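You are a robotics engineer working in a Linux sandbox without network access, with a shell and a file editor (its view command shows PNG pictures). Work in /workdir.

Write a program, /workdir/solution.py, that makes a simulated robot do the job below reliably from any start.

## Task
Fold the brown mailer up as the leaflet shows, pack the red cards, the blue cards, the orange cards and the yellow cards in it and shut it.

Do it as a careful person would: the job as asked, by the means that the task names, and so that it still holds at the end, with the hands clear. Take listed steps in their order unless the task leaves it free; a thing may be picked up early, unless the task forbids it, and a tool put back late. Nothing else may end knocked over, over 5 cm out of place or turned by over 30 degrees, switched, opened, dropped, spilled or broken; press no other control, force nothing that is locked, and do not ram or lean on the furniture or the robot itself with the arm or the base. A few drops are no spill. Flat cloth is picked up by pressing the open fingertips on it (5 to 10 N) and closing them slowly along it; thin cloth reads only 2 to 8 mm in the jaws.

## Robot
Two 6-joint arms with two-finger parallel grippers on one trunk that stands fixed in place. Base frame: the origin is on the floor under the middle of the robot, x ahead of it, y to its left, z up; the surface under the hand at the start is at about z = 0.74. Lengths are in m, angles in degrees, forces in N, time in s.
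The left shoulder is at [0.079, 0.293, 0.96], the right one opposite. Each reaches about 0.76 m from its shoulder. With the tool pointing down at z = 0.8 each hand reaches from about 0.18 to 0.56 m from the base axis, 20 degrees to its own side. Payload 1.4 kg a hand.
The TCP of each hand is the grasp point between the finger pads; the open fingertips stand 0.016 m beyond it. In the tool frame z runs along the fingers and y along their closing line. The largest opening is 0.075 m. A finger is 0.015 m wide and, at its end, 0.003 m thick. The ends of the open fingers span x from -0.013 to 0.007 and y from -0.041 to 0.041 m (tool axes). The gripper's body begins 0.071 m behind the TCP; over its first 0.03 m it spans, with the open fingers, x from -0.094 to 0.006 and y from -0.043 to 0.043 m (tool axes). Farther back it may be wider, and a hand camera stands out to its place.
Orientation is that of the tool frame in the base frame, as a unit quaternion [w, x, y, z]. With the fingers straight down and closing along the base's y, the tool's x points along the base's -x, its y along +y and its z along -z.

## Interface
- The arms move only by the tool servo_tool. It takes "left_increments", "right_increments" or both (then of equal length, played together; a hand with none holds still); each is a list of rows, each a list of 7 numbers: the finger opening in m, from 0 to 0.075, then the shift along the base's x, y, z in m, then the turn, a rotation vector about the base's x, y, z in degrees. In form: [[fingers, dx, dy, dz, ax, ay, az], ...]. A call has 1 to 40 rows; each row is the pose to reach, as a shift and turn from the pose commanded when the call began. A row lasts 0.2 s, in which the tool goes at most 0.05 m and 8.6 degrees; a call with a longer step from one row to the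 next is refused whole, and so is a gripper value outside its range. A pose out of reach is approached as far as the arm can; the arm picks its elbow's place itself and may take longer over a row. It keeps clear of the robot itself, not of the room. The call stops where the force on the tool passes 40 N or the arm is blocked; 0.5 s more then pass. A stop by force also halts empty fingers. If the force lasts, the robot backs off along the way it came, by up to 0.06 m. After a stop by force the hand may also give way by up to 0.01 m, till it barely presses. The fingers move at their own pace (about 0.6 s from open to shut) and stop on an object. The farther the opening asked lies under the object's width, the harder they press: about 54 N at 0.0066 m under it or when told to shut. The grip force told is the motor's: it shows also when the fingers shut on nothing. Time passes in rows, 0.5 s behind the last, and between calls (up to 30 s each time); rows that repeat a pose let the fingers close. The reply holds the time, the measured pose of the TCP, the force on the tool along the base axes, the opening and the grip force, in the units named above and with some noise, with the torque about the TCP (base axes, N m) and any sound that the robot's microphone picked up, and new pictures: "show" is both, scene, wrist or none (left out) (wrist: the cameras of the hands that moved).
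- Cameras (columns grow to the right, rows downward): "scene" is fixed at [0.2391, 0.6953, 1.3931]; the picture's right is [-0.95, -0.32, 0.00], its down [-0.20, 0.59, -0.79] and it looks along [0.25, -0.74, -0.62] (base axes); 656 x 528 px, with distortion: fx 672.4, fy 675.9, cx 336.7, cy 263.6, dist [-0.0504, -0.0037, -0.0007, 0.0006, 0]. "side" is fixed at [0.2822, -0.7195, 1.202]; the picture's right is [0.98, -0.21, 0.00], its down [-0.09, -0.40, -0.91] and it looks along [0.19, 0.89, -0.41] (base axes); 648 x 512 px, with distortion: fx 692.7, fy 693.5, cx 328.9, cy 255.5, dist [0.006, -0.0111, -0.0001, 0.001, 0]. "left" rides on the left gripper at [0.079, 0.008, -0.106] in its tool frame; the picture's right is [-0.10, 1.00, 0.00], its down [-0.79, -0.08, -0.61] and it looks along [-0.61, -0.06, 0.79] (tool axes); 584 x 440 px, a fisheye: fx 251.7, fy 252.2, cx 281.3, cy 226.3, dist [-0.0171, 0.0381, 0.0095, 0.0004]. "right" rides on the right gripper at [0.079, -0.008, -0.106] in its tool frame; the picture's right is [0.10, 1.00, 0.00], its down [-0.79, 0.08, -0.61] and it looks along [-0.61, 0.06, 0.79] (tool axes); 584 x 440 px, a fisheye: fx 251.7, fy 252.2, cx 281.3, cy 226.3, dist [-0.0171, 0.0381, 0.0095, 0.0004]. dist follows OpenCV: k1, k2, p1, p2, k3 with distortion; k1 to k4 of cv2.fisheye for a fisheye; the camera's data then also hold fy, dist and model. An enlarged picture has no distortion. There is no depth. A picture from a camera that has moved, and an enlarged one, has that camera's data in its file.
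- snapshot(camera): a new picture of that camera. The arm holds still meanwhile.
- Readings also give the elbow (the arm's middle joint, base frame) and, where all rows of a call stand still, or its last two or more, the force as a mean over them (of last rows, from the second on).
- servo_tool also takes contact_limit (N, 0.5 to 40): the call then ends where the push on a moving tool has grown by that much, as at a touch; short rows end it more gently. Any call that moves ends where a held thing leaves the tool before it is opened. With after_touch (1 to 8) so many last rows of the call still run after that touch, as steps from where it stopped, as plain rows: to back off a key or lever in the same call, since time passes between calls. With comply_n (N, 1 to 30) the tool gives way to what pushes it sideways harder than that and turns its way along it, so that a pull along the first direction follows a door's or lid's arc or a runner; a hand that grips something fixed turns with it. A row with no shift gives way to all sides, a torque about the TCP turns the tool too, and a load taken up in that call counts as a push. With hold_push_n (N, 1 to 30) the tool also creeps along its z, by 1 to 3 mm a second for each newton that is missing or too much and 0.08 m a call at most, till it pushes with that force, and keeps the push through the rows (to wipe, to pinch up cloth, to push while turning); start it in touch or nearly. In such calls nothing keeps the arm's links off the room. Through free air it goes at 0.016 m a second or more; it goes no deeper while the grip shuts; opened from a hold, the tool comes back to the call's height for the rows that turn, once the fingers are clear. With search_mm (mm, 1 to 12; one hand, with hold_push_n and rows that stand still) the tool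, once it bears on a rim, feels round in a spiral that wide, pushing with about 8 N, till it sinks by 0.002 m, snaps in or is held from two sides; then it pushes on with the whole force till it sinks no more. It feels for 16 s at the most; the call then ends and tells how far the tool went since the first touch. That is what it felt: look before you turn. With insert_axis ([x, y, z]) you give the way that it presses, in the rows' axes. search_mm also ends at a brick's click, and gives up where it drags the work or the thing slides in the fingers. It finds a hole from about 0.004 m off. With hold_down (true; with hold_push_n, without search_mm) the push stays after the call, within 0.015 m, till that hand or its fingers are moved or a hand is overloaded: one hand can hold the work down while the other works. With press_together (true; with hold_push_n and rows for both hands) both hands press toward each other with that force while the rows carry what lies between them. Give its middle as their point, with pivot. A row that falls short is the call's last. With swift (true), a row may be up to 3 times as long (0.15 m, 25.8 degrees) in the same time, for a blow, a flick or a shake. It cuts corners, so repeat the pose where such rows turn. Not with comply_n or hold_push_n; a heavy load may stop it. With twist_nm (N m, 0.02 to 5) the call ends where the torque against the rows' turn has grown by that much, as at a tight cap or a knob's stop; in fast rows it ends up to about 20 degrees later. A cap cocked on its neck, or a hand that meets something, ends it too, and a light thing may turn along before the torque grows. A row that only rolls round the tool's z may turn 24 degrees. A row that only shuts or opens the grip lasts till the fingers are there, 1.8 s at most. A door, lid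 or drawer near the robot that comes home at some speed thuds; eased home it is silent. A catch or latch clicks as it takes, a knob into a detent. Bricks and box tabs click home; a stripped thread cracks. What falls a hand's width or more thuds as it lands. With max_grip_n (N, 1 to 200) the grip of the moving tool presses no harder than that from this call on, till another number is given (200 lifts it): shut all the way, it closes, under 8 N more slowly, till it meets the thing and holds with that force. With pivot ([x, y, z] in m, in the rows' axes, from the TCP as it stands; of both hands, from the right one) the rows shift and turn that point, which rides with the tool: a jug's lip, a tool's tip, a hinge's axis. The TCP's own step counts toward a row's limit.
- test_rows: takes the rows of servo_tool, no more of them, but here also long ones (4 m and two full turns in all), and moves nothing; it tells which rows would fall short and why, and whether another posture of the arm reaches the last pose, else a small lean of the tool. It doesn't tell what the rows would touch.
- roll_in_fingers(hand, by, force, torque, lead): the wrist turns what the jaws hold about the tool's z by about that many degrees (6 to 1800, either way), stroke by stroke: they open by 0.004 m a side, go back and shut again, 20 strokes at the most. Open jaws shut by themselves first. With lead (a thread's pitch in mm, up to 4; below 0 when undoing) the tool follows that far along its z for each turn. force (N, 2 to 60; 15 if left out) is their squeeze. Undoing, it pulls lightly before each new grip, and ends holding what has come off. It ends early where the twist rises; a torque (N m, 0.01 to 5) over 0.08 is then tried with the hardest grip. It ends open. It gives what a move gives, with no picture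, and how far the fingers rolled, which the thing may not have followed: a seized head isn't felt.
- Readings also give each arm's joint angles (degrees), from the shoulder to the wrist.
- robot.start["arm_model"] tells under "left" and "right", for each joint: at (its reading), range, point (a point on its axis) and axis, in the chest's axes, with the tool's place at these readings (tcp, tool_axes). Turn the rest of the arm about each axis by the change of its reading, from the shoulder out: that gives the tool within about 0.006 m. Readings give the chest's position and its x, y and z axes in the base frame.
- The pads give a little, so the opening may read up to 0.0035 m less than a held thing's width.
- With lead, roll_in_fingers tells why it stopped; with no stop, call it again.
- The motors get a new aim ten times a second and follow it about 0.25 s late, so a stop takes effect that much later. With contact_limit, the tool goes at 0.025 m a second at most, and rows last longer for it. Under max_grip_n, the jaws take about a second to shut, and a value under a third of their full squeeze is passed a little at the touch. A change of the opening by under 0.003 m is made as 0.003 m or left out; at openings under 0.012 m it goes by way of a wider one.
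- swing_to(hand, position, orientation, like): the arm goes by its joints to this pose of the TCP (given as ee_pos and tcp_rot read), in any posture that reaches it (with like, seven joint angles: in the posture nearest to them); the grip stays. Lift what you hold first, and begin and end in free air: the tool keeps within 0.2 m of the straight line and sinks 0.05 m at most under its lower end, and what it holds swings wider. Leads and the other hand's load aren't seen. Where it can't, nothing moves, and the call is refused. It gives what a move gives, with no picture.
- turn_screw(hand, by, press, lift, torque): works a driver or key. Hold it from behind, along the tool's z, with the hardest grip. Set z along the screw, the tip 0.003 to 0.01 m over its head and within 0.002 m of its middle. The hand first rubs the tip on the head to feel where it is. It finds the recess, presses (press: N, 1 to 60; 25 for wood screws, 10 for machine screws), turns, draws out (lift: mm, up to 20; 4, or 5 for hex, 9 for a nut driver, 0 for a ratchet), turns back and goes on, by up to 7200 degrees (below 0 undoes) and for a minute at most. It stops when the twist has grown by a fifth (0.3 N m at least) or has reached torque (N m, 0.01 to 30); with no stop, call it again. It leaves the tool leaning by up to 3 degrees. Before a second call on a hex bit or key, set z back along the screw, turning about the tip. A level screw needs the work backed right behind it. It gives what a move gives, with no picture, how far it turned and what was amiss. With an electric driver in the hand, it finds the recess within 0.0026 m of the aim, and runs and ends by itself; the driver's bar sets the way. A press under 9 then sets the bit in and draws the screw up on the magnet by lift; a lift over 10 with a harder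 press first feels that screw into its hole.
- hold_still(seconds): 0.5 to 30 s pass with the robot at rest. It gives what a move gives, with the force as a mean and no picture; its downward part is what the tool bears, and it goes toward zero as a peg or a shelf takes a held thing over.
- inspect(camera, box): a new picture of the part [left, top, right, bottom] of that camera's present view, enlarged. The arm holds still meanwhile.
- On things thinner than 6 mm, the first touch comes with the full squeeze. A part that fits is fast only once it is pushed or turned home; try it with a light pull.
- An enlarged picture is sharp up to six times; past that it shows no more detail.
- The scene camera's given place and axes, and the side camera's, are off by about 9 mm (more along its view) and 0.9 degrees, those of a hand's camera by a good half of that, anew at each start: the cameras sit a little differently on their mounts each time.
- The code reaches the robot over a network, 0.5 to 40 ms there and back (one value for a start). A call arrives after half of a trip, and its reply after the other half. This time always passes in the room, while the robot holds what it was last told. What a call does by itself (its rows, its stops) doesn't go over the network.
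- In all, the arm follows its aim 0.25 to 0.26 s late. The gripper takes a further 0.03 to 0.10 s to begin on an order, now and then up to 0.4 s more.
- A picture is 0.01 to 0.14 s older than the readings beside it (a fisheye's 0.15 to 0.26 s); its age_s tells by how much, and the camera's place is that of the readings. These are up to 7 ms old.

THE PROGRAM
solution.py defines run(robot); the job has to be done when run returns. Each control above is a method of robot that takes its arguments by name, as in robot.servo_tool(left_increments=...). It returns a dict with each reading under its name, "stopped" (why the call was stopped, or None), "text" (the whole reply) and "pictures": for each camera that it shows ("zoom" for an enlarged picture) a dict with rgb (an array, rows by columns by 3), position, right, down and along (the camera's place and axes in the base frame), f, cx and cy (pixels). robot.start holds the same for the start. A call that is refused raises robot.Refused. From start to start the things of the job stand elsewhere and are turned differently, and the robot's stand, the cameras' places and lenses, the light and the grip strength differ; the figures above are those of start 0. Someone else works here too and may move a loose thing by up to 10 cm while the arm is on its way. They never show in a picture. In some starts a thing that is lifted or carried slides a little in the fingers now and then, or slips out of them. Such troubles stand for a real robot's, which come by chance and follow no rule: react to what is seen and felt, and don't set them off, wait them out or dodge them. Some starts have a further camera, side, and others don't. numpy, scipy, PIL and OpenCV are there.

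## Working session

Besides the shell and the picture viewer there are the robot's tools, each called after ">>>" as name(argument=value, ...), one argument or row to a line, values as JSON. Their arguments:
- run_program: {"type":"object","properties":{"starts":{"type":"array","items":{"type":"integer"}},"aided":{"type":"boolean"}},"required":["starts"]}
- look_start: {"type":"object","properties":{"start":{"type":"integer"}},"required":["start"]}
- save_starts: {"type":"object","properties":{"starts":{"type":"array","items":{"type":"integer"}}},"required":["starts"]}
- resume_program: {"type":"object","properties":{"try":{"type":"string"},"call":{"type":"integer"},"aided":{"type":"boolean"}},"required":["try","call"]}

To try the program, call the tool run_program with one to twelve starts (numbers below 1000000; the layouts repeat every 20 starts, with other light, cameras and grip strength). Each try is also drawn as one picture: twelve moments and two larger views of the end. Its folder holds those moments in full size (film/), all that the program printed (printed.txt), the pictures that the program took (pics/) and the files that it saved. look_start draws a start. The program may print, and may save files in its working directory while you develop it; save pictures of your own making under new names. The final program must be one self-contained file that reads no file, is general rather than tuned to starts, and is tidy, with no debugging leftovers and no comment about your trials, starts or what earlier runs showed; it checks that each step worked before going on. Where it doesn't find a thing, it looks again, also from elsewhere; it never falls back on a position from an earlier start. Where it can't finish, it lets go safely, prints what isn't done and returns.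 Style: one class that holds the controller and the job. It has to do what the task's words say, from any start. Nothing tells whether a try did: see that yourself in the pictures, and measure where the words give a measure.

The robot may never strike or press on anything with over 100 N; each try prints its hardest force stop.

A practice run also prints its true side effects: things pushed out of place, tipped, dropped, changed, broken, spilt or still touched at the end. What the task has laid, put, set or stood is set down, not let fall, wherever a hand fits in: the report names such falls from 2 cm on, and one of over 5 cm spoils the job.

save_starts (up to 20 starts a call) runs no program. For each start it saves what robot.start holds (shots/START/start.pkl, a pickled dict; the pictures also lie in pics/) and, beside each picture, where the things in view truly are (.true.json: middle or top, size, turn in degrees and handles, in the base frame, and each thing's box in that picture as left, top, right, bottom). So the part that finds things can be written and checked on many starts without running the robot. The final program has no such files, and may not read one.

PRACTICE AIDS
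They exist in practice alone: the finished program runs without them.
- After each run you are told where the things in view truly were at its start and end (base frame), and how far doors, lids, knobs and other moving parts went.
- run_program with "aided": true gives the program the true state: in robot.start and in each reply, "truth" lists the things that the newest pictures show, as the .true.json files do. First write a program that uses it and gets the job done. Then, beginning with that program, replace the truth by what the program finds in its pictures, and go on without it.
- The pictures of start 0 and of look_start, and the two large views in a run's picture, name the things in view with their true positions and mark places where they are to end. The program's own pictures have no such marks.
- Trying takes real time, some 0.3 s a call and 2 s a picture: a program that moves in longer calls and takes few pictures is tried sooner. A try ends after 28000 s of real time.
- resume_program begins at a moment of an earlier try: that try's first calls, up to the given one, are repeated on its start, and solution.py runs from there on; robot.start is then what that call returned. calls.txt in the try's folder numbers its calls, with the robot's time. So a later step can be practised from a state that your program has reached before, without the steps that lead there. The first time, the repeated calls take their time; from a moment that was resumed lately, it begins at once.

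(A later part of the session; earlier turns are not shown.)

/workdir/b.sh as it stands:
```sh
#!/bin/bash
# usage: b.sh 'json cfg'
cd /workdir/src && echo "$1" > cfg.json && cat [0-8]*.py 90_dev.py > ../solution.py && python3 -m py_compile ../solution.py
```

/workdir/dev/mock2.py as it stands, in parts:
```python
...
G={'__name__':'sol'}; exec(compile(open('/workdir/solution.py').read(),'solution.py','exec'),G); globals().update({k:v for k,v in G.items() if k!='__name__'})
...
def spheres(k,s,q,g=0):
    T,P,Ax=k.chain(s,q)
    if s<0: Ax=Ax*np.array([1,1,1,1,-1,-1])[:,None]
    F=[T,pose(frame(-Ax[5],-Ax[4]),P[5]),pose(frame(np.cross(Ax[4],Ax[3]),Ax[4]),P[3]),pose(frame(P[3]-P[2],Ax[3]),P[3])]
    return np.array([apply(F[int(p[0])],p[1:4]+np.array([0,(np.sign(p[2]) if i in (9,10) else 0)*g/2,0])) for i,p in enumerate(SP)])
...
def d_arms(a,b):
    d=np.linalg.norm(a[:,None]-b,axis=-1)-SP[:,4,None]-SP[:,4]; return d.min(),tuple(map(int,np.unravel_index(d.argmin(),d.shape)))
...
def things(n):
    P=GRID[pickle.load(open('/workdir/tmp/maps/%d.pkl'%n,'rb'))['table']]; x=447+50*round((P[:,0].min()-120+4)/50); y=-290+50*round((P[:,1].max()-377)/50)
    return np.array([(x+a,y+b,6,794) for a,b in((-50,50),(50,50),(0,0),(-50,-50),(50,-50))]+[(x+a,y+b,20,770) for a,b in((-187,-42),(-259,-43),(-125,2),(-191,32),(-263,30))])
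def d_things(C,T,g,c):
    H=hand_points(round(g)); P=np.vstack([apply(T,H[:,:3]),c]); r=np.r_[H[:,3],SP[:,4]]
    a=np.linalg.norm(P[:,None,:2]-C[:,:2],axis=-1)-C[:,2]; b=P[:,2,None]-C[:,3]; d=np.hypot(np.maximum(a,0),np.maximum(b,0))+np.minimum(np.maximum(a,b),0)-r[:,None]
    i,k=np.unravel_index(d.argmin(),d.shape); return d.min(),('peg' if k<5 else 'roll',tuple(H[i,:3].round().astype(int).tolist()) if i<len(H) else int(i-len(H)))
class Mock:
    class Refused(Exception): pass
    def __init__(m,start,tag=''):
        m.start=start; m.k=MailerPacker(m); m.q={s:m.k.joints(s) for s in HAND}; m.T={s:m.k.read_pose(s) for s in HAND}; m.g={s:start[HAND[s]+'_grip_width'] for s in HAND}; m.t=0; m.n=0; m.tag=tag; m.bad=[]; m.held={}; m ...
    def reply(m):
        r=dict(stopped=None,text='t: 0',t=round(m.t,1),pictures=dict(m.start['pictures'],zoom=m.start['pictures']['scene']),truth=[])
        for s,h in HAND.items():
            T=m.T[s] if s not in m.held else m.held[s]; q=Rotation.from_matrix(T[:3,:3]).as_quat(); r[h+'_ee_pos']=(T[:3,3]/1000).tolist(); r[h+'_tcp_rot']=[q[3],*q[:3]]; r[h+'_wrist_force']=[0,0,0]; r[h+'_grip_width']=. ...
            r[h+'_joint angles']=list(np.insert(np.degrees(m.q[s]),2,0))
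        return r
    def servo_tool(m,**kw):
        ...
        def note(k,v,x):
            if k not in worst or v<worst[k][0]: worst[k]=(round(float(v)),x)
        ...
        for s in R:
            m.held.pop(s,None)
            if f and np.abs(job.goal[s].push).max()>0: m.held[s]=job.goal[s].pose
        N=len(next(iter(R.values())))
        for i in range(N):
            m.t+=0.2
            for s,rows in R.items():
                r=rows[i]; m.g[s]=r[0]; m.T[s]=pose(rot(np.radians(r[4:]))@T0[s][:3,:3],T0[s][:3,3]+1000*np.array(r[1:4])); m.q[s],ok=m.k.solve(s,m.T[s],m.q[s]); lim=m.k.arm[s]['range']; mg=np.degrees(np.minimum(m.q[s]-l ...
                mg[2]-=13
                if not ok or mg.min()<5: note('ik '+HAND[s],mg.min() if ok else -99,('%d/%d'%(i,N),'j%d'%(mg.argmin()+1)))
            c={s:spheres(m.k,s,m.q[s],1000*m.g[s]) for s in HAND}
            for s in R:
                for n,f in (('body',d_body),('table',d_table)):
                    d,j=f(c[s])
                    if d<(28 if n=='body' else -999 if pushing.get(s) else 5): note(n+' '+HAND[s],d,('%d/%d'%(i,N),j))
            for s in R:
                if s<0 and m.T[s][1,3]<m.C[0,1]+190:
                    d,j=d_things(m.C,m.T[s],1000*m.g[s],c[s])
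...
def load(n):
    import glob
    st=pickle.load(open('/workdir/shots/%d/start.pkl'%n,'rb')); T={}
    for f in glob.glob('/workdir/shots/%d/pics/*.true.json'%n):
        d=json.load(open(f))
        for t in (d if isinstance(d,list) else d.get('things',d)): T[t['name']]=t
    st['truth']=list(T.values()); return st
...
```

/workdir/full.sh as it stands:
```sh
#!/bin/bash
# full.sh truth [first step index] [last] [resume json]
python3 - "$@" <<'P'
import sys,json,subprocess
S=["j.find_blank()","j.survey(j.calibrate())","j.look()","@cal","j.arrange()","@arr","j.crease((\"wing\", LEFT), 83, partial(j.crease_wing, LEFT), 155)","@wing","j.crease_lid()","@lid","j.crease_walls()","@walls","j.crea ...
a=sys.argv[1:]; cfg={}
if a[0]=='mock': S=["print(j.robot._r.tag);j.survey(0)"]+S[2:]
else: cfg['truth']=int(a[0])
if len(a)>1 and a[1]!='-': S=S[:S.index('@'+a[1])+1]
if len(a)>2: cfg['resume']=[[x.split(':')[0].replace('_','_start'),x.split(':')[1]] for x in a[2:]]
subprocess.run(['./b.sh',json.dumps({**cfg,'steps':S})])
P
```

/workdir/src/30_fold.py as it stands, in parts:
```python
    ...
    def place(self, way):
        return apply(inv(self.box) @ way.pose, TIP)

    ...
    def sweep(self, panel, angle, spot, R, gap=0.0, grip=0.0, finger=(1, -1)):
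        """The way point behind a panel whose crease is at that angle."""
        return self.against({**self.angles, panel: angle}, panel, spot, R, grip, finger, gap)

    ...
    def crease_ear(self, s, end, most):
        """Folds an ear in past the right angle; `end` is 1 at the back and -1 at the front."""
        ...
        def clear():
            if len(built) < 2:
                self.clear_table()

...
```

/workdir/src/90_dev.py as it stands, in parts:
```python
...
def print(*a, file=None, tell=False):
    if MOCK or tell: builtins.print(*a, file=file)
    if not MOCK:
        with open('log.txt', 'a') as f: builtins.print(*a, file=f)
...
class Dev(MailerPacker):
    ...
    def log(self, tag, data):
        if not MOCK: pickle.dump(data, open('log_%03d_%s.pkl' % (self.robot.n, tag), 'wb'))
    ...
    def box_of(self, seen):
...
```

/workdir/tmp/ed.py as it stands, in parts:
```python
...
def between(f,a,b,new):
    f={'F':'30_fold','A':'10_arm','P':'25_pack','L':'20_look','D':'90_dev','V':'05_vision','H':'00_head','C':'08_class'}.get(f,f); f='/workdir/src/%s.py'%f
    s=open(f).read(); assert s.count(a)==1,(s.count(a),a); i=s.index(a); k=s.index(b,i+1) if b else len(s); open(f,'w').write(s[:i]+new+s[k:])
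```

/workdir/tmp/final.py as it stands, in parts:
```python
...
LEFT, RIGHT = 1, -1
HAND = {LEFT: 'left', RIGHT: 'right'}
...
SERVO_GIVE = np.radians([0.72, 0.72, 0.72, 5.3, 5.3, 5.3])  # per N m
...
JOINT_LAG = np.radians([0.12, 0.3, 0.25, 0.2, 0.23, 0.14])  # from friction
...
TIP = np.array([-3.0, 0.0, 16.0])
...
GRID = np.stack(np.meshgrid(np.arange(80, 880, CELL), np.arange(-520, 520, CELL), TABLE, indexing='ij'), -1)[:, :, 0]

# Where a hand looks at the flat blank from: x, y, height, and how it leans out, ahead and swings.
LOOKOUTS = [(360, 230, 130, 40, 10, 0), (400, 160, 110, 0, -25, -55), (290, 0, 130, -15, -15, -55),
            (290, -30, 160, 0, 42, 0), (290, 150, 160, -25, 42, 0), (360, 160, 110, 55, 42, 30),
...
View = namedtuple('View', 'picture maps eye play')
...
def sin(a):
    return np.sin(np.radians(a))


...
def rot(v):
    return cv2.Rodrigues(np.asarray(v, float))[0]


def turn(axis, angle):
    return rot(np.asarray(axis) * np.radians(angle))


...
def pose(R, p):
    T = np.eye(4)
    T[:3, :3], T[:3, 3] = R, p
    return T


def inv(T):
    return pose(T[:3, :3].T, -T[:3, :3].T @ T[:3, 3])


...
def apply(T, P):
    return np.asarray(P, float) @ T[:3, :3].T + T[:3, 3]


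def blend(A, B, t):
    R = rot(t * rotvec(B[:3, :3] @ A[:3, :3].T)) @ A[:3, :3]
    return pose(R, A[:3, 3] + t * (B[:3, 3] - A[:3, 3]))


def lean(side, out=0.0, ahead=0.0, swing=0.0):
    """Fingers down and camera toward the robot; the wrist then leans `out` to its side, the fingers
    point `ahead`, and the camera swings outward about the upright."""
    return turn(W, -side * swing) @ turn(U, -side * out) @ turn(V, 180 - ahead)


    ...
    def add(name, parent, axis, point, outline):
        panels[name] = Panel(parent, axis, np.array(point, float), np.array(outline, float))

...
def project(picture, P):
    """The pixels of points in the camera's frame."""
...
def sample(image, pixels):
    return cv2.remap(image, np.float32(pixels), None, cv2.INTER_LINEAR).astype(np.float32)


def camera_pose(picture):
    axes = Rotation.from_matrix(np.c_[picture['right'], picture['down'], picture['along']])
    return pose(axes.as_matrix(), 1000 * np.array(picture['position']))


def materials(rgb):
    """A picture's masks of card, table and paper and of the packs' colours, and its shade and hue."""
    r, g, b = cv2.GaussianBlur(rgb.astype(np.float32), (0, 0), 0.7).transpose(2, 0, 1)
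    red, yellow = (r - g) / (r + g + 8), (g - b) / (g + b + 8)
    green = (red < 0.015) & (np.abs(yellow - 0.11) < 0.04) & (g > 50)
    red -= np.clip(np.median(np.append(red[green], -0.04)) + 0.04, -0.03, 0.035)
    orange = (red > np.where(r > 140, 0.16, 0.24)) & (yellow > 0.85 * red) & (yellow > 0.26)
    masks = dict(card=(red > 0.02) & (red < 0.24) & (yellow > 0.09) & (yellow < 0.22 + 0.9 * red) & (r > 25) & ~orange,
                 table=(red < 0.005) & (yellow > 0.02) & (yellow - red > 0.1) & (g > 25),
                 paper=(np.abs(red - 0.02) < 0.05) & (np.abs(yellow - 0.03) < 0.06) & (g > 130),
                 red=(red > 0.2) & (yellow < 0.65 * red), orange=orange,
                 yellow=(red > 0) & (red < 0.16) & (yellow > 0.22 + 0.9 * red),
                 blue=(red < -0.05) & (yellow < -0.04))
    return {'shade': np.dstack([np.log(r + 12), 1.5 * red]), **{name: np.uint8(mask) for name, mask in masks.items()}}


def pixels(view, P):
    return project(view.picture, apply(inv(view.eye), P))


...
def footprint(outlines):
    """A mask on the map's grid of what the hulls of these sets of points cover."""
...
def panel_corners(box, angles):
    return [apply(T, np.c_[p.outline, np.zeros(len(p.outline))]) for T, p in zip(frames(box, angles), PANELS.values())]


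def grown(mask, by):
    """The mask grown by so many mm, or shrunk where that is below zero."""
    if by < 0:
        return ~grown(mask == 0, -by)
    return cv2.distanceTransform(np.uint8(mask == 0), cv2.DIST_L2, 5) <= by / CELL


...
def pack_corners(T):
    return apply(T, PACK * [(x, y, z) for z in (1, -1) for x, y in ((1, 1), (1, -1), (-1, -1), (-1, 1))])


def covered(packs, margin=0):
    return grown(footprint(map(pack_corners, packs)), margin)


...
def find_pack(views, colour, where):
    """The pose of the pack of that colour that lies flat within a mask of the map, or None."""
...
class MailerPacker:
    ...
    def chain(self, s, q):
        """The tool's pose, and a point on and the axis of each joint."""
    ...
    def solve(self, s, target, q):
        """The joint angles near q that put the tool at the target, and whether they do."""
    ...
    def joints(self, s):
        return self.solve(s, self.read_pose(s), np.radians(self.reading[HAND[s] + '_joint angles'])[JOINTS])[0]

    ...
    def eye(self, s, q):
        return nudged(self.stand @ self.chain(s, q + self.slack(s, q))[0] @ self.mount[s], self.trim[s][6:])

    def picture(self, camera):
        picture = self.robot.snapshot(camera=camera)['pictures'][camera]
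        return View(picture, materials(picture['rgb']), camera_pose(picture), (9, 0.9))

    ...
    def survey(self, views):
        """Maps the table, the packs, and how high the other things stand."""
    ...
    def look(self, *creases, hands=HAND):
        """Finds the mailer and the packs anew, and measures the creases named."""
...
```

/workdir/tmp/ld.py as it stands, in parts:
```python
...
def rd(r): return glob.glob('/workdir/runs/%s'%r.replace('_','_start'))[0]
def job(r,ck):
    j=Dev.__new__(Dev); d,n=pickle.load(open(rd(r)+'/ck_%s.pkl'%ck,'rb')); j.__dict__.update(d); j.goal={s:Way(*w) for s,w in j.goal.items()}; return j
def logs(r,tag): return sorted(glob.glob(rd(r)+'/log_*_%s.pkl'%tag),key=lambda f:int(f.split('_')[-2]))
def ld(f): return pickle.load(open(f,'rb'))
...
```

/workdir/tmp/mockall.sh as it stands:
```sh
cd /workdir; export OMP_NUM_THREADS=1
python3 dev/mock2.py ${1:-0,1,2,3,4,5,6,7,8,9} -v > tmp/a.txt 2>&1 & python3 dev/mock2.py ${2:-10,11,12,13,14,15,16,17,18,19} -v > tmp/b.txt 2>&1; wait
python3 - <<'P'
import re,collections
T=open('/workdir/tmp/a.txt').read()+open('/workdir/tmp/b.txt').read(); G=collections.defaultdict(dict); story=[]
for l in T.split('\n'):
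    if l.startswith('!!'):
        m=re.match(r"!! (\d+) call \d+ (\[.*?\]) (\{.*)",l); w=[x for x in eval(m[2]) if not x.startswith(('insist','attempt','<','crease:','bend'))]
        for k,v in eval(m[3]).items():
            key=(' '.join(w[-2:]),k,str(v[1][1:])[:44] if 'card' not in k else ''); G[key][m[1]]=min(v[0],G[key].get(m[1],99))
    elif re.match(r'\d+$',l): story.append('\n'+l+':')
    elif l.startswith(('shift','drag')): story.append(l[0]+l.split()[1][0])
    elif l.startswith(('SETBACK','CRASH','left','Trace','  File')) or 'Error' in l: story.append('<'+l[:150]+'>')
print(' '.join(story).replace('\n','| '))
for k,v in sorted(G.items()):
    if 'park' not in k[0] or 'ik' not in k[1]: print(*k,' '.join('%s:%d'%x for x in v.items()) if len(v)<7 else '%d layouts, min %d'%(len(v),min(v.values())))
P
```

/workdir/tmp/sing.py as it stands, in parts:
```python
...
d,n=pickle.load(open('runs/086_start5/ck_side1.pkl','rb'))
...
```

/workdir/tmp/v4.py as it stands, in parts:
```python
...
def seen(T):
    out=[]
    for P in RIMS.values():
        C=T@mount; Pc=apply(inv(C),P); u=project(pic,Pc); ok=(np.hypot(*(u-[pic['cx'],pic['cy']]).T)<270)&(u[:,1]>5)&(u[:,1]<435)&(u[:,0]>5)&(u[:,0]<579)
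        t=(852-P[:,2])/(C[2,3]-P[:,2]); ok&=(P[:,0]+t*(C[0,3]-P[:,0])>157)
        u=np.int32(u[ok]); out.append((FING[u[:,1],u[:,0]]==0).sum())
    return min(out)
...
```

```bash
cd /workdir && grep -B3 -A5 "NOTE 518" runs/096_start36/log.txt | cut -c1-300; sed -n 514,520p runs/096_start36/calls.txt; grep -A2 "B front" runs/096_start36/log.txt runs/096_start33/log.txt runs/096_start22/log.txt -h | cut -c1-420; cat tmp/sing.py | head -20; python3 - <<'P'
import sys; sys.argv=['x']; sys.path.insert(0,'/workdir/dev')
from mock2 import *
builtins.print([(n,int(things(n)[2,0]-325),int(things(n)[2,1]+667), int(GRID[pickle.load(open('/workdir/tmp/maps/%d.pkl'%n,'rb'))['table']][:,0].min())) for n in range(20)])
P
```

```text
  B feR 12/0.4(1,-2) 20/1.1(1,-0) 33/0.9(1,-1) 41/1.4(1,-1) 55/0.9(-0,0) 65/1.1(1,2) 78/0.7(1,1) 89/0.9(1,0) 100/0.7(1,1) 111/0.7(2,2) 123/0.8(2,4) 134/0.9(2,3) 143/0.8(2,3) 149/0.7(3,3) 153/0.8(1,3) 160/0.8(2,3)
#505 t868 pressed: feR 155 front 75 off [0.5 0.2] 0.0 tilt 0
#515 look 0.63 at [395. -54.] 2 err [-0.3 -0.3] -0.1 lid -70 front 76 feR 92(+1) {feR front lid}
NOTE 518 ['stopped in row 19 (right hand): the force on the tool passed its limit at 40 N (the readings are from after the stop); the commanded pose is now the measured one']
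STOPPED stopped in row 19 (right hand): the force on the tool passed its limit at 40 N (the readings are from after the stop); the commanded pose is now the measured one
opening 0.0
opening 0.0
#526 look 0.63 at [396. -54.] 2 err [-0.4 -0.1] 0.1 wL 92 flap 70 wR 96 back 58 lid -71 beL 91(+4) beR -1(-1) front 76 feR 92(+2) feL 87(+1) iL 13(-0) iR 13(+0) {front back lid flap beL feL iL wL beR feR iR wR}
  B beR 10/0.8(-3,2) 33/0.2(-7,1) 44/0.6(-6,0) 56/0.4(-6,1) 68/0.0(-4,2) 79/0.0(-3,3) 90/0.0(-2,1) 104/0.0(-2,-1) 117/0.0(-3,-2) 131/0.0(-2,-2) 142/0.0(-3,-3) 148/0.0(-3,-3) 153/0.0(-3,-2) 157/0.0(-3,-2) 161/0.0(-3,-2)
514 911.5 s inspect
515 911.5 s inspect
516 914.5 s servo_tool
517 915.8 s servo_tool
518 920.3 s servo_tool
519 921.6 s servo_tool
520 924.4 s servo_tool
  B front 12/0.7(-8,0) 26/0.8(-1,2) 27/2.7(-3,2) 31/4.6(-2,2) 35/6.7(-2,2) 103/5.4(9,9) 103/8.2(10,7) 114/8.3(5,-3) 124/8.7(14,-6) 135/5.0(23,-11) 143/2.8(27,-10) 152/0.8(29,-8)
#347 t558 pressed: back 70 front 76 off [11.9 -3.4] 5.3 tilt 0
#357 look 0.67 at [394. -52.] 5 err [-0.4  0.2] 0.1 front 42 feR 1(-0) feL 0(-0) {front feR feL}
--
  B front 59/0.3(4,4) 62/2.0(-1,-1) 77/3.2(-3,-1) 85/4.8(1,-1) 98/5.7(-0,-2) 112/5.3(0,-2) 125/5.5(1,-2) 134/9.3(2,-2) 139/15.2(3,-2)
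#384 t631 pressed: feL -11 feR -11 front 140 off [-0.1 -0. ] -0.0 tilt 0
#394 look 0.56 at [395. -53.] 2 err [-0.2  0.3] 0.1 front 85 feR -1(+2) feL -1(+0) {front feR feL}
--
  B front 21/1.3(-1,5) 26/2.8(-2,5) 31/4.5(-1,4) 40/6.2(-2,5) 60/6.8(-4,5) 95/5.2(-6,5) 110/5.0(-7,5) 123/4.3(-6,4) 131/4.9(-1,2) 134/8.4(-0,2) 137/11.3(0,1) 140/14.1(0,1)
#461 t737 pressed: feL -13 feR -13 front 140 off [0.6 0.1] 0.0 tilt 0
#471 look 0.52 at [385.  54.] 0 err [-0.9  0.1] -0.0 front 128 feR -1(-3) feL -1(-2) {front feR feL}
--
  B front 12/0.9(-7,1) 12/1.7(-7,1) 12/2.6(-6,1) 12/3.5(-6,1) 34/4.1(2,3) 47/5.9(-0,3) 79/6.2(-3,3) 99/4.9(-4,3) 109/7.9(-3,3) 127/4.7(-6,-1) 133/9.9(-5,-0) 138/14.2(-5,-1)
#299 t502 pressed: feL -17 feR -17 front 142 off [0.8 0.2] -0.0 tilt 0
#309 look 0.56 at [382. -52.] 0 err [-0.2  0.1] -0.0 front 87 feR -6(+5) feL -6(+1) {front feR feL}
import sys,pickle; sys.path.insert(0,'/workdir')
from solution import *
d,n=pickle.load(open('runs/086_start5/ck_side1.pkl','rb'))
j=Dev.__new__(Dev); j.__dict__.update(d); self=j
def amp(s,q):
    T,P,A=j.chain(s,q); J=np.c_[np.cross(A,T[:3,3]-P)/1000,A]; M=np.linalg.inv(J)[:3]*(JOINT_LAG/SERVO_GIVE)
    sg=np.array([[1-2*((k>>i)&1) for i in range(6)] for k in range(64)]); return np.linalg.norm(sg@M.T,axis=1).max()
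print(np.degrees(j.arm[1]['range']))
for s in HAND:
    inner=('inner',s); q=j.joints(s); j.angles[inner]=10
    print(amp(s,q))
    for out,ah in ((44,24),(44,14),(44,32),(36,24),(52,24)):
        way=self.above_table(self.against({inner:10},inner,(0,s*208),lean(s,out,ah),0,(-s,),0))
        for t in np.linspace(0,1,8): q,ok=j.solve(s,blend(j.chain(s,q)[0],way.pose,t),q)
        print(s,out,ah,j.place(way),np.degrees(q),ok,amp(s,q), (apply(way.pose,BULK[:,:3])[:,2]-BULK[:,3]-740))
[(0, 172, 327, 172), (1, 122, 277, 120), (2, 222, 227, 220), (3, 172, 227, 172), (4, 122, 277, 120), (5, 172, 277, 172), (6, 122, 327, 120), (7, 122, 327, 120), (8, 122, 327, 120), (9, 122, 277, 120), (10, 122, 377, 120), (11, 272, 377, 272), (12, 272, 377, 272), (13, 122, 327, 120), (14, 222, 277, 220), (15, 122, 377, 136), (16, 172, 227, 172), (17, 272, 377, 264), (18, 222, 177, 196), (19, 172, 327, 172)]
```

```bash
cd /workdir && python3 - <<'P'
s=open('dev/mock2.py').read()
s=s.replace("class Mock:\n","""SG=np.array([[1-2*((k>>i)&1) for i in range(6)] for k in range(32)])
def amp(k,s,q):
    T,P,A=k.chain(s,q); J=np.c_[np.cross(A,T[:3,3]-P)/1000,A]; M=np.linalg.inv(J)[:3]*(JOINT_LAG/SERVO_GIVE)
    return np.linalg.norm(SG@M.T,axis=1).max()
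class Mock:
""")
s=s.replace("                mg[2]-=13\n","                mg[2]-=13; am=amp(m.k,s,m.q[s])\n                if am>9: note('AMP '+HAND[s],-am,('%d/%d'%(i,N),'j5' if abs(np.sin(m.q[s][4]))<.5 else 'j3'))\n")
open('dev/mock2.py','w').write(s)
P
./full.sh mock; bash tmp/mockall.sh 16,6 12,10 | grep -v "set_crease.* card\|arms ((7, 8"; python3 - <<'P'
import sys,re,glob
for d in ('096_start36','094_start6'):
    L=open('/workdir/runs/%s/log.txt'%d).read(); print(re.findall('gauge.*',L), re.findall('shift.*|drag.*',L)[:6])
P
```

```text
| 16: sy sb sr do | 6: sr sb | 12: dr sr dy | 10: sy so sr sb
build_side:1344 raise_side:1293 THINGS (('peg', (-19, -41, -64)),) 10:9
build_sides:1520 build_side:1348 card left  16:-1 6:-1 12:-1 10:-1
build_sides:1520 build_side:1348 card right  16:-1 6:-1 12:-1 10:-1
crease_ears:1516 crease_ear:1233 ik left ('j3',) 6:5
crease_ears:1516 crease_ear:1233 ik right ('j3',) 16:5
crease_front_wall:1135 fold_over:1096 ik right ('j3',) 16:4
crease_walls:1508 crease_back_wall:1217 card left  16:1 6:1 12:1 10:1
lift_panel:1122 pinch_up:1038 body right (9,) 16:22
lift_panel:1122 pinch_up:1047 AMP right ('j3',) 12:-9
look:1644 park:1019 AMP left ('j3',) 16:-9
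pack:977 pick:857 AMP right ('j3',) 12:-9
pack:977 pick:864 AMP right ('j3',) 12:-10
pick:858 settle:580 AMP left ('j3',) 12:-9
pick:858 settle:580 AMP right ('j3',) 10:-22
raise_side:1294 settle:580 THINGS (('peg', 5),) 10:13
shift_pack:895 pick:849 AMP right ('j3',) 10:-11
shift_pack:895 pick:857 AMP left ('j3',) 12:-10
shift_pack:895 pick:857 AMP right ('j3',) 10:-23
shift_pack:895 pick:859 AMP left ('j3',) 12:-9
shift_pack:895 pick:859 AMP right ('j3',) 10:-19
shift_pack:895 pick:860 AMP left ('j3',) 12:-9
shift_pack:895 pick:860 AMP right ('j3',) 10:-17
shift_pack:895 pick:864 AMP left ('j3',) 12:-10
shift_pack:895 pick:864 AMP right ('j3',) 10:-31
shift_pack:896 set_down:873 AMP right ('j3',) 10:-12
swing_up:1544 raise_lid:1376 card left  16:-1 6:-1 12:0 10:-1
swing_up:1544 raise_lid:1376 card right  16:4
swing_up:1544 raise_lid:1377 ik left ('j3',) 12:5 10:5
swing_up:1544 raise_lid:1381 ik left ('j3',) 12:2 10:2
['gauge [-0.2  0.3  0. ] -0.4 near [275. -52.]'] ['shift yellow [ 592.  -160.6] [ 576. -240.] 0.0', 'shift blue [ 426.4 -306.5] [ 456. -320.] 90.0', 'shift red [414.3 185. ] [512. 200.] 0.0', 'shift blue [ 337.6 -283.9] [ 472. -320.] 90.0', 'shift blue [ 474.8 -310.5] [ 488. -312.] 60.0', 'drag orange [686.2 130.8] [483.  158.3] (0, 42, 0)']
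['gauge [-4.3 -3.8  0. ] -0.8 near [275.   25.4]'] ['shift red [432.9 249.2] [632. 200.] 0.0', 'shift yellow [ 525.3 -211.1] [ 536. -184.] -15.0', 'shift yellow [ 535.4 -186.4] [ 552. -184.] 0.0', 'shift yellow [ 552.6 -186.3] [ 568. -184.] 0.0', 'shift yellow [ 566.7 -184.9] [ 568. -168.] 0.0', 'shift blue [ 381.8 -215.9] [ 504. -224.] -30.0']
```

```bash
cd /workdir && cat tmp/ld.py; cat > tmp/c1.py <<'P'
import sys; sys.argv=['x']; sys.path.insert(0,'/workdir/dev')
from mock2 import *
os.chdir('/workdir/tmp')
old=Mock.servo_tool; on=[0]
def st(m,**kw):
    if on[0] and 'right_increments' in kw:
        on[0]-=1; T0=m.T[-1]; q=m.q[-1]
        for i,r in enumerate(kw['right_increments']):
            T=pose(rot(np.radians(r[4:]))@T0[:3,:3],T0[:3,3]+1000*np.array(r[1:4])); q,ok=m.k.solve(-1,T,q); c=spheres(m.k,-1,q,0)
            builtins.print(i+1,apply(T,TIP).round(),np.degrees(q).round(),round(1000*r[0]),'amp %.0f'%amp(m.k,-1,q),'arms %.0f'%d_arms(spheres(m.k,1,m.q[1]),c)[0],'%.0f %s'%d_things(m.C,T,1000*r[0],c))
    return old(m,**kw)
Mock.servo_tool=st; G['on']=on
G['CFG'].clear(); G['CFG']['steps']=['j.survey(0)','j.box=j.station=j.far','j.angles.update(back=60,lid=-70,front=76)','j.look()','on[0]=1','j.crease_ear(RIGHT,1,157)']
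with contextlib.redirect_stderr(io.StringIO()): G['run'](Mock(load(16),16))
P
python3 tmp/c1.py
```

```text
"""helpers: load a job from a checkpoint"""
import sys,pickle,glob; sys.path.insert(0,'/workdir')
import solution as S
from solution import *
import builtins; print=builtins.print
def rd(r): return glob.glob('/workdir/runs/%s'%r.replace('_','_start'))[0]
def job(r,ck):
    j=Dev.__new__(Dev); d,n=pickle.load(open(rd(r)+'/ck_%s.pkl'%ck,'rb')); j.__dict__.update(d); j.goal={s:Way(*w) for s,w in j.goal.items()}; return j
def logs(r,tag): return sorted(glob.glob(rd(r)+'/log_*_%s.pkl'%tag),key=lambda f:int(f.split('_')[-2]))
def ld(f): return pickle.load(open(f,'rb'))
def views_of(d): return [View(p,materials(p['rgb']),e,pl) for p,e,pl in d[0]]
def pairs(r):
    num=lambda f:int(f.split('_')[-2]); T=logs(r,'truth')
    return [(f,t) for f in logs(r,'look') for t in T if 0<num(t)-num(f)<=2]
1 [ 375. -217.  889.] [ 10.   2. 121.  37.  74. -37.] 75 amp 3 arms 178 171 ('peg', (4, -40, 16))
2 [ 373. -227.  890.] [  8.   2. 121.  38.  73. -39.] 75 amp 3 arms 187 164 ('peg', (4, -40, 16))
3 [ 388. -226.  884.] [  6.   5. 119.  36.  70. -35.] 68 amp 3 arms 193 158 ('peg', (4, -36, 16))
4 [ 400. -226.  878.] [  3.   8. 118.  34.  66. -31.] 61 amp 3 arms 192 153 ('peg', (4, -34, 13))
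5 [ 411. -226.  872.] [  1.  11. 117.  31.  62. -27.] 55 amp 3 arms 192 147 ('peg', (4, -43, -30))
6 [ 423. -226.  867.] [ -1.  14. 116.  28.  58. -23.] 48 amp 3 arms 193 138 ('peg', (4, -47, -48))
7 [ 434. -226.  861.] [ -3.  17. 115.  25.  55. -18.] 41 amp 3 arms 195 130 ('peg', (4, -43, -48))
8 [ 446. -226.  855.] [ -5.  20. 115.  21.  52. -12.] 34 amp 3 arms 197 124 ('peg', (4, -40, -48))
9 [ 457. -226.  849.] [ -6.  23. 115.  17.  49.  -6.] 27 amp 3 arms 200 114 ('peg', 5)
10 [ 468. -226.  843.] [ -7.  26. 115.  11.  47.   0.] 20 amp 3 arms 203 102 ('peg', 5)
11 [ 477. -226.  836.] [ -8.  29. 116.   5.  44.   8.] 14 amp 3 arms 207 91 ('peg', 5)
12 [ 489. -227.  830.] [ -9.  32. 116.  -2.  43.  15.] 7 amp 3 arms 212 82 ('peg', 5)
13 [ 500. -227.  824.] [-10.  35. 117.  -9.  41.  24.] 0 amp 3 arms 218 74 ('peg', 5)
14 [ 502. -216.  827.] [ -8.  34. 118. -11.  43.  26.] 0 amp 3 arms 208 85 ('peg', 5)
15 [ 506. -217.  804.] [ -8.  38. 117. -15.  43.  26.] 0 amp 3 arms 215 71 ('peg', (-94, -41, -64))
16 [ 509. -217.  783.] [ -8.  42. 116. -18.  43.  26.] 0 amp 3 arms 218 56 ('peg', (-94, -41, -84))
17 [ 511. -217.  762.] [ -8.  47. 115. -21.  43.  26.] 0 amp 3 arms 216 43 ('peg', (-94, -41, -84))
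18 [ 508. -201.  748.] [ -6.  49. 116. -26.  44.  28.] 0 amp 3 arms 200 47 ('peg', (-44, 0, -160))
19 [ 508. -186.  735.] [ -4.  51. 116. -30.  46.  31.] 0 amp 3 arms 185 47 ('peg', (-44, 0, -185))
END call 25 t 33
```

```bash
cd /workdir && cat > tmp/c1.py <<'P'
import sys; sys.path.insert(0,'/workdir/tmp')
from ld import *
j=job('096_36','ears')
for back in (78,72,66,60,55):
  for k in (0,1):
    j.angles['back']=back; R=turn(V,k*max(0,74-back))@lean(-1,52,32)
    print(back,k,[j.place(j.sweep(('back ear',-1),a,(87,-135),R,g)).round().tolist() for a,g in ((-5,12),(0,12),(0,0),(20,0),(60,0),(100,0),(157,0))])
P
python3 tmp/c1.py; grep -h "look.*{beR\|look.*{beL" runs/096_start*/log.txt | grep -o "back [0-9]*" | tr '\n' ' '
```

```text
78 0 [[114.0, -131.0, 13.0], [108.0, -135.0, 14.0], [96.0, -135.0, 17.0], [69.0, -138.0, 22.0], [35.0, -119.0, 30.0], [25.0, -87.0, 32.0], [47.0, -51.0, 27.0]]
78 1 [[114.0, -131.0, 13.0], [108.0, -135.0, 14.0], [96.0, -135.0, 17.0], [69.0, -138.0, 22.0], [35.0, -119.0, 30.0], [25.0, -87.0, 32.0], [47.0, -51.0, 27.0]]
72 0 [[119.0, -131.0, 6.0], [112.0, -135.0, 9.0], [101.0, -135.0, 12.0], [72.0, -138.0, 22.0], [38.0, -119.0, 33.0], [28.0, -87.0, 36.0], [50.0, -50.0, 29.0]]
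72 1 [[118.0, -131.0, 7.0], [112.0, -135.0, 9.0], [100.0, -135.0, 12.0], [72.0, -138.0, 22.0], [38.0, -119.0, 33.0], [28.0, -87.0, 36.0], [50.0, -50.0, 29.0]]
66 0 [[123.0, -130.0, -1.0], [114.0, -135.0, 3.0], [103.0, -135.0, 8.0], [75.0, -138.0, 20.0], [41.0, -119.0, 35.0], [32.0, -87.0, 39.0], [54.0, -50.0, 30.0]]
66 1 [[118.0, -131.0, 1.0], [112.0, -135.0, 4.0], [101.0, -135.0, 9.0], [74.0, -138.0, 21.0], [41.0, -119.0, 35.0], [32.0, -87.0, 39.0], [53.0, -50.0, 30.0]]
60 0 [[124.0, -130.0, -8.0], [115.0, -135.0, -3.0], [105.0, -135.0, 3.0], [77.0, -139.0, 19.0], [45.0, -119.0, 38.0], [36.0, -87.0, 42.0], [57.0, -50.0, 31.0]]
60 1 [[118.0, -131.0, -5.0], [112.0, -135.0, -1.0], [102.0, -135.0, 5.0], [76.0, -138.0, 20.0], [45.0, -119.0, 37.0], [36.0, -87.0, 42.0], [57.0, -50.0, 31.0]]
55 0 [[124.0, -130.0, -14.0], [115.0, -135.0, -8.0], [105.0, -135.0, -1.0], [79.0, -139.0, 18.0], [48.0, -119.0, 39.0], [40.0, -87.0, 45.0], [60.0, -50.0, 31.0]]
55 1 [[117.0, -131.0, -9.0], [112.0, -135.0, -6.0], [102.0, -135.0, 1.0], [78.0, -138.0, 18.0], [48.0, -119.0, 39.0], [40.0, -87.0, 45.0], [59.0, -50.0, 31.0]]
back 62 back  back 63 back  back 65 back  back 64 back  back 66 back  back 60 back  back 64 back  back 64 back  back 67 back  back 64 back  back 58 back  back 62 back  
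```

```bash
cd /workdir && cat > tmp/c1.py <<'P'
import sys; sys.path.insert(0,'/workdir/tmp')
from ld import *
j=job('096_36','ears')
for back in (72,66,60,55):
  for k in (0.5,):
    j.angles['back']=back; R=lean(-1,52,32)
    print(back,k,[j.place(j.sweep(('back ear',-1),a,(87+k*max(0,76-back)*(a<10),-135),R,g)).round().tolist() for a,g in ((-2,12),(0,0),(12,0),(20,0))])
# calibration views of 34
f=logs('096_34','tour')[0]; d=ld(f); ims=[]
for s,q,p in d[:4]+d[12:14]:
    m=materials(p['rgb']); im=p['rgb'][...,::-1]; o=np.zeros_like(im); o[m['card']>0]=(60,120,180); o[m['table']>0]=(0,160,0); o[m['orange']>0]=(0,120,255); o[m['yellow']>0]=(0,255,255); o[m['red']>0]=(0,0,255); o[m['blue']>0]=(255,0,0); o[m['paper']>0]=255
    ims.append(cv2.resize(np.vstack([im,o]),None,fx=.42,fy=.42,interpolation=cv2.INTER_AREA))
cv2.imwrite('/workdir/tmp/m1.png',np.hstack(ims))
P
python3 tmp/c1.py
```

```text
72 0.5 [[115.0, -133.0, 10.0], [101.0, -135.0, 14.0], [82.0, -138.0, 18.0], [72.0, -138.0, 22.0]]
66 0.5 [[118.0, -133.0, 7.0], [104.0, -135.0, 13.0], [84.0, -138.0, 16.0], [75.0, -138.0, 20.0]]
60 0.5 [[122.0, -133.0, 3.0], [109.0, -135.0, 10.0], [86.0, -139.0, 14.0], [77.0, -139.0, 19.0]]
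55 0.5 [[124.0, -133.0, -1.0], [111.0, -135.0, 8.0], [87.0, -139.0, 12.0], [79.0, -139.0, 18.0]]
```

View /workdir/tmp/m1.png

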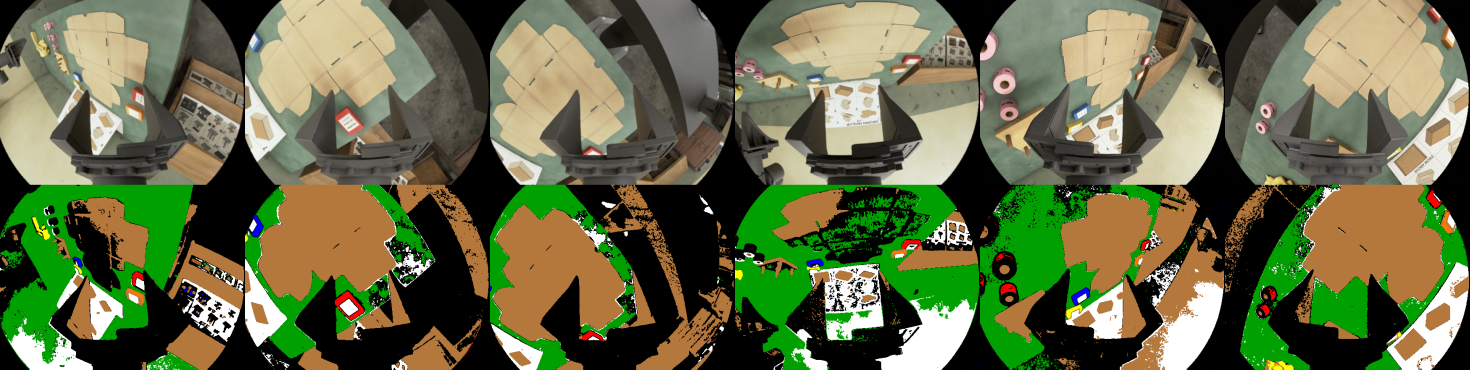

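```bash
cd /workdir && cat > tmp/c1.py <<'P'
import sys; sys.path.insert(0,'/workdir/tmp')
from ld import *
np.set_printoptions(precision=0)
def ch(rgb):
    r,g,b=cv2.GaussianBlur(rgb.astype(np.float32),(0,0),.7).transpose(2,0,1); return np.dstack([1000*(r-g)/(r+g+8),1000*(g-b)/(g+b+8),g])
for r in ['096_%d'%n for n in (22,29,30,31,32,33,34,35,36,37)]+['094_%d'%n for n in (0,1,3,4,5,6,7,8)]:
    d=ld(logs(r,'tour')[-1])
    if r=='096_34':
        st=ld(logs(r,'start')[0]); j=Dev(type('R',(),dict(start=st))); j.true_angles={}; j.box=j.box_of({t['name']:t for t in st['truth']})
    else: j=job(r,'cal')
    F=footprint(panel_corners(j.box,{})); card=GRID[grown(F,-25)]; tab=GRID[grown(F,60)&~grown(F,25)&(GRID[...,0]>j.box[0,3])&(GRID[...,1]<j.box[1,3]+100)]
    out=[]
    for s in HAND:
        C=[];T=[]
        for h,q,p in d:
            if h!=s: continue
            v=View(p,None,j.eye(s,q),None); c=ch(p['rgb'])
            for P,L in((card,C),(tab,T)):
                x=sample(c,pixels(v,P)[None])[0]; x=x[x[:,2]>np.percentile(x[:,2],80)*.7]; L.append(np.median(x,0))
        C=np.array(C);T=np.array(T); f=lambda a:'%4.0f..%-4.0f'%(a.min(),a.max())
        out.append('card r'+f(C[:,0])+' y'+f(C[:,1])+' g%3.0f'%C[:,2].mean()+' tab r'+f(T[:,0])+' y'+f(T[:,1]))
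    print(r[4:].rjust(2),' | '.join(out))
P
python3 tmp/c1.py
```

```text
22 card r  68..86   y 145..158  g169 tab r -63..-35  y 103..105  | card r  98..110  y 160..169  g152 tab r -35..-27  y 104..118 
29 card r  96..105  y 146..158  g174 tab r -44..-38  y  96..99   | card r  63..66   y 145..154  g127 tab r -91..-79  y  75..87  
30 card r 107..113  y 171..187  g136 tab r -42..-35  y 121..126  | card r 108..112  y 181..192  g141 tab r -41..-27  y 112..127 
31 card r  75..94   y 148..157  g169 tab r -48..-37  y 104..107  | card r  80..92   y 147..155  g172 tab r -56..-46  y  97..106 
32 card r  67..80   y 150..158  g183 tab r -64..-48  y 109..114  | card r 107..115  y 171..180  g156 tab r -33..-14  y 124..132 
33 card r 116..126  y 178..192  g156 tab r -22..-11  y 127..133  | card r  89..92   y 159..169  g136 tab r -58..-48  y  92..105 
34 card r  29..49   y 109..131  g205 tab r -64..-26  y  77..83   | card r  52..71   y 125..135  g187 tab r -67..-8   y  30..83  
35 card r  65..92   y 136..146  g172 tab r -53..-47  y  91..97   | card r  92..102  y 148..159  g173 tab r -44..-34  y  89..104 
36 card r  85..107  y 151..164  g163 tab r -40..-33  y 107..110  | card r 105..116  y 166..179  g150 tab r -34..-24  y 112..123 
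37 card r  73..90   y 161..169  g180 tab r -46..-33  y 118..122  | card r  76..90   y 159..168  g184 tab r -47..-40  y 113..119 
 0 card r  90..98   y 153..165  g151 tab r -56..-47  y 105..108  | card r  95..101  y 158..172  g145 tab r -52..-41  y  98..111 
 1 card r 106..113  y 161..175  g147 tab r -36..-32  y 112..116  | card r 123..128  y 176..188  g137 tab r -21..-12  y 118..128 
 3 card r  95..109  y 172..186  g165 tab r -42..-29  y 129..131  | card r  90..96   y 175..187  g184 tab r -54..-45  y 118..128 
 4 card r  96..103  y 153..166  g143 tab r -30..29   y  48..113  | card r 109..113  y 162..173  g129 tab r -21..45   y  61..110 
 5 card r 108..117  y 175..189  g161 tab r -35..-29  y 130..133  | card r  70..74   y 128..139  g134 tab r -83..-74  y  69..78  
 6 card r  96..102  y 169..182  g147 tab r -51..-43  y 113..119  | card r 107..111  y 173..185  g138 tab r -41..-28  y 107..121 
 7 card r 117..122  y 173..189  g129 tab r -31..-26  y 124..127  | card r 117..121  y 173..183  g146 tab r -28..-18  y 112..123 
 8 card r  92..100  y 149..164  g150 tab r -49..24   y  41..100  | card r  98..102  y 163..174  g138 tab r -48..31   y  59..107 
```

```bash
cd /workdir && python3 - <<'P'
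import sys; sys.path.insert(0,'tmp'); from ed import *
between('V',"def materials(rgb):","    orange = ",'''def materials(picture):
    """A picture's masks of card, table and paper and of the packs' colours, and its shade and hue.
    The green table top tells the camera's colour cast."""
    r, g, b = cv2.GaussianBlur(picture['rgb'].astype(np.float32), (0, 0), 0.7).transpose(2, 0, 1)
    red, yellow = (r - g) / (r + g + 8), (g - b) / (g + b + 8)
    top = sample(np.dstack([red, yellow, g]), project(picture, apply(inv(camera_pose(picture)), WORKTOP)))
    green = top[(top[..., 0] < 0.005) & (np.abs(top[..., 1] - 0.1) < 0.055) & (top[..., 2] > 50), :2] - GREEN
    cast = np.median(np.r_[green, np.zeros((100, 2))], 0).astype(np.float32)
    red, yellow = red - cast[0], yellow - cast[1]
''')
sub('H',"\n# Where a hand looks at","WORKTOP = GRID[50:140, 50:190]\nGREEN = -0.04, 0.11  # how red and how yellow the table top is\n\n# Where a hand looks at")
sub('L',"materials(picture['rgb'])","materials(picture)")
P
sed -i "s/materials(p\['rgb'\])/materials(p)/" tmp/ld.py; grep -l "materials(" tmp/{bench,ov,pm}.py; ./full.sh 1; ls runs/096_start35/pics | sed -n 28,40p | tr '\n' ' '; cat runs/096_start35/pics/$(ls runs/096_start35/pics | grep "right.json" | sed -n 15p); cat tmp/bench.py
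```

```text
020_left.png 022_left.json 022_left.png 025_left.json 025_left.png 027_left.json 027_left.png 029_left.json 029_left.png 032_left.json 032_left.png 034_left.json 034_left.png {"position": [0.4921, -0.2149, 0.8825], "right": [-0.8684, -0.4935, 0.0481], "down": [-0.2121, 0.4572, 0.8637], "along": [-0.4482, 0.7399, -0.5017], "f": 251.7, "cx": 281.3, "cy": 226.3, "fy": 252.2, "dist": [-0.0171, 0.0381, 0.0095, 0.0004], "model": "fisheye", "age_s": 0.184}"""bench.py 'python stmt' : replays logged looks"""
import sys; sys.path.insert(0,'/workdir/tmp')
from ld import *
exec(sys.argv[1]); cv2.setNumThreads(1)
R={}
for r in ['094_%d'%k for k in (1,3,5,6,7,8)]:
    P=pairs(r)
    for f,t in P[3:]:
        d=ld(f); tb,ta,fresh=ld(t)[:3]; n=int(f.split('_')[-2])
        if r[-1] in '567' and n>{'5':545,'6':619,'7':546}[r[-1]] or r[-1]=='3' and n>845: continue
        stage='built' if d[2].get(('outer',1))==90 else 'walls' if d[2].get('back') else 'flat'
        if stage=='flat' and not d[3]: continue
        j=Dev.__new__(Dev); j.angles=d[2]; j.locked={k:90 for k in d[2] if d[2][k]==90 and k!='lid' and ('outer',-1) in d[2]}
        fit=j.match(views_of(d),d[1],d[3]); D=inv(tb)@fit.box
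        R.setdefault(stage,[]).append((fit.score,np.linalg.norm(D[:2,3]),[fit.angles[k]-ta[k] for k in d[3] if k in fresh]))
for k,v in R.items():
    s=np.array([x[0] for x in v]); e=np.array([x[1] for x in v]); a=np.abs(np.concatenate([[0]]+[x[2] for x in v]))
    print(sys.argv[1],k,len(v),'score min %.2f med %.2f'%(s.min(),np.median(s)),'pos med %.1f max %.1f'%(np.median(e),e.max()),'ang med %.1f p90 %.1f max %.0f'%(np.median(a),np.percentile(a,90),a.max()))
for f in logs('095_3','look')[-2:]:
    d=ld(f); j.angles={**d[2],'flap':90,('wing',1):90,('wing',-1):90}; fit=j.match(views_of(d),d[1],('lid',)); print('shut %.2f %.0f'%(fit.score,fit.angles['lid']),(fit.box-d[1])[:2,3])
```

```bash
cd /workdir && cat > tmp/pb.py <<'P'
"""pb.py 'stmt' runs...: pack fits in pick views against the truth"""
import sys,re,json; sys.path.insert(0,'/workdir/tmp')
from ld import *
def pic(f):
    p=json.load(open(f)); p['rgb']=cv2.imread(f[:-4]+'png')[...,::-1]; return p
def view_of(j,s,p):
    T=camera_pose(p)@inv(j.mount[s]); q=j.joints(s); T0=j.chain(s,q)[0]
    for t in np.linspace(0,1,8): q,ok=j.solve(s,blend(T0,T,t),q)
    return View(p,S.materials(p),j.eye(s,q),None)
def picks(r):
    j=job(r,'cal'); calls=[l.split()[-1] for l in open(rd(r)+'/calls.txt')]; seen=set()
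    N=[i+1 for i in range(63,len(calls)-1) if calls[i]=='snapshot' and calls[i-1]!='snapshot' and calls[i+1]!='snapshot']
    N=[n for n in N if not glob.glob(rd(r)+'/log_%03d_inside.pkl'%n)]; P=re.findall(r'^pick (\w+) (-?1)',open(rd(r)+'/log.txt').read(),re.M)
    if len(N)!=len(P): print(r,'mismatch',len(N),len(P)); return
    for n,(c,s) in zip(N,P):
        t=[f for f in logs(r,'truth') if int(f.split('_')[-2])<n][-1]; *_,packs,gauge=ld(t); k=packs[c]; f=glob.glob(rd(r)+'/pics/%03d_%s.json'%(n,HAND[int(s)]))
        if not k or not f or (c,*k['centre']) in seen: continue
        seen.add((c,*k['centre'])); yield j,n,c,view_of(j,int(s),pic(f[0])),gauge@pose(turn(W,k['yaw']+90),1000*np.array(k['centre']))
def err(T,true):
    D=inv(true)@T; return np.array([*D[:2,3],(np.degrees(np.arctan2(D[1,0],D[0,0]))+90)%180-90])
def tile(v,c,Ts,size=330):
    u=pixels(v,Ts[0][:3,3]); h=1.5*np.abs(pixels(v,pack_corners(Ts[0]))-u).max(); k=size/2/h; M=np.array([[k,0,size/2-k*u[0]],[0,k,size/2-k*u[1]]])
    m=v.maps; o=np.zeros_like(v.picture['rgb']); o[m['card']>0]=(60,90,120); o[m['table']>0]=(0,160,0); o[m['paper']>0]=255; o[m[c]>0]=(255,0,255); out=[]
    for im in (v.picture['rgb'][...,::-1],o):
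        im=cv2.warpAffine(np.ascontiguousarray(im),M,(size,size))
        for T,col in zip(Ts,((0,255,255),(0,0,255))): cv2.polylines(im,[np.int32(cv2.convexHull(np.float32(pixels(v,pack_corners(T))@M[:,:2]+M[:,2])))],True,col,1)
        out.append(im)
    return np.vstack(out)
if __name__=='__main__':
    exec(sys.argv[1]); R=[]
    for r in sys.argv[2:]:
        for j,n,c,v,true in picks(r):
            T=S.find_pack([v],c,j.table&(j.ground==0)&covered([true],40)); e=err(T,true) if T is not None else np.full(3,99.)
            R.append((np.linalg.norm(e*[1,1,.6]),r,n,c,e,tile(v,c,[true]+[T]*(T is not None),260)))
    R.sort(key=lambda x:-x[0]); print(len(R),'median',np.median([x[0] for x in R]).round(1)); [print(*x[1:5]) for x in R[:6]]
    cv2.imwrite('/workdir/tmp/m1.png',np.hstack([x[5] for x in R[:5]]))
P
ls runs/096_start35/pics | tail -3; python3 tmp/pb.py 0 096_22 096_29 096_30 096_31 096_33 096_35 096_36 094_0 094_3 094_8
```

```text
998_zoom.png
999_zoom.json
999_zoom.png
3 median 3.1
096_36 742 orange [99. 99. 99.]
096_35 1307 blue [-3.  -0.5  1.3]
096_35 110 blue [-0.2  2.1 -0.4]
```

View /workdir/tmp/m1.png

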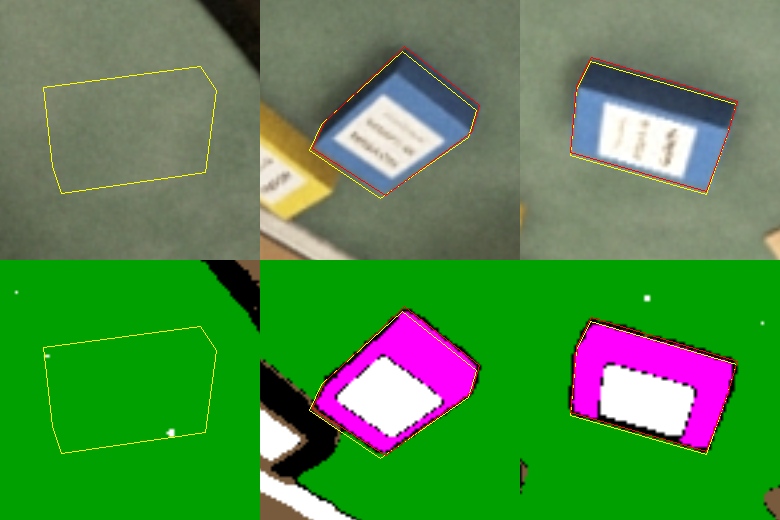

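```bash
cd /workdir && python3 - <<'P'
s=open('tmp/pb.py').read()
s=s.replace("    for n,(c,s) in zip(N,P):","    F=sorted((f for f in glob.glob(rd(r)+'/pics/*.json') if 'true' not in f and '/000_' not in f),key=lambda f:int(f.split('/')[-1].split('_')[0])); K=[i+1 for i,c in enumerate(calls) if c in('snapshot','inspect')]; F=dict(zip(K,F))\n    for n,(c,s) in zip(N,P):")
s=s.replace("f=glob.glob(rd(r)+'/pics/%03d_%s.json'%(n,HAND[int(s)]))","f=[F[n]]*(HAND[int(s)] in F.get(n,''))")
open('tmp/pb.py','w').write(s)
P
python3 tmp/pb.py 0 096_22 096_29 096_30 096_31 096_33 096_35 096_36 094_0 094_3 094_8
```

```text
62 median 1.3
096_35 1383 yellow [-3.4 -0.6 -0.7]
096_30 674 orange [-3.   1.3 -0.9]
096_33 868 yellow [ 1.1 -2.3  0.1]
094_3 65 red [-0.6 -2.5 -0.5]
096_35 1307 blue [-2.2 -1.1 -0.4]
096_36 684 red [ 1.7 -1.8 -0.3]
```

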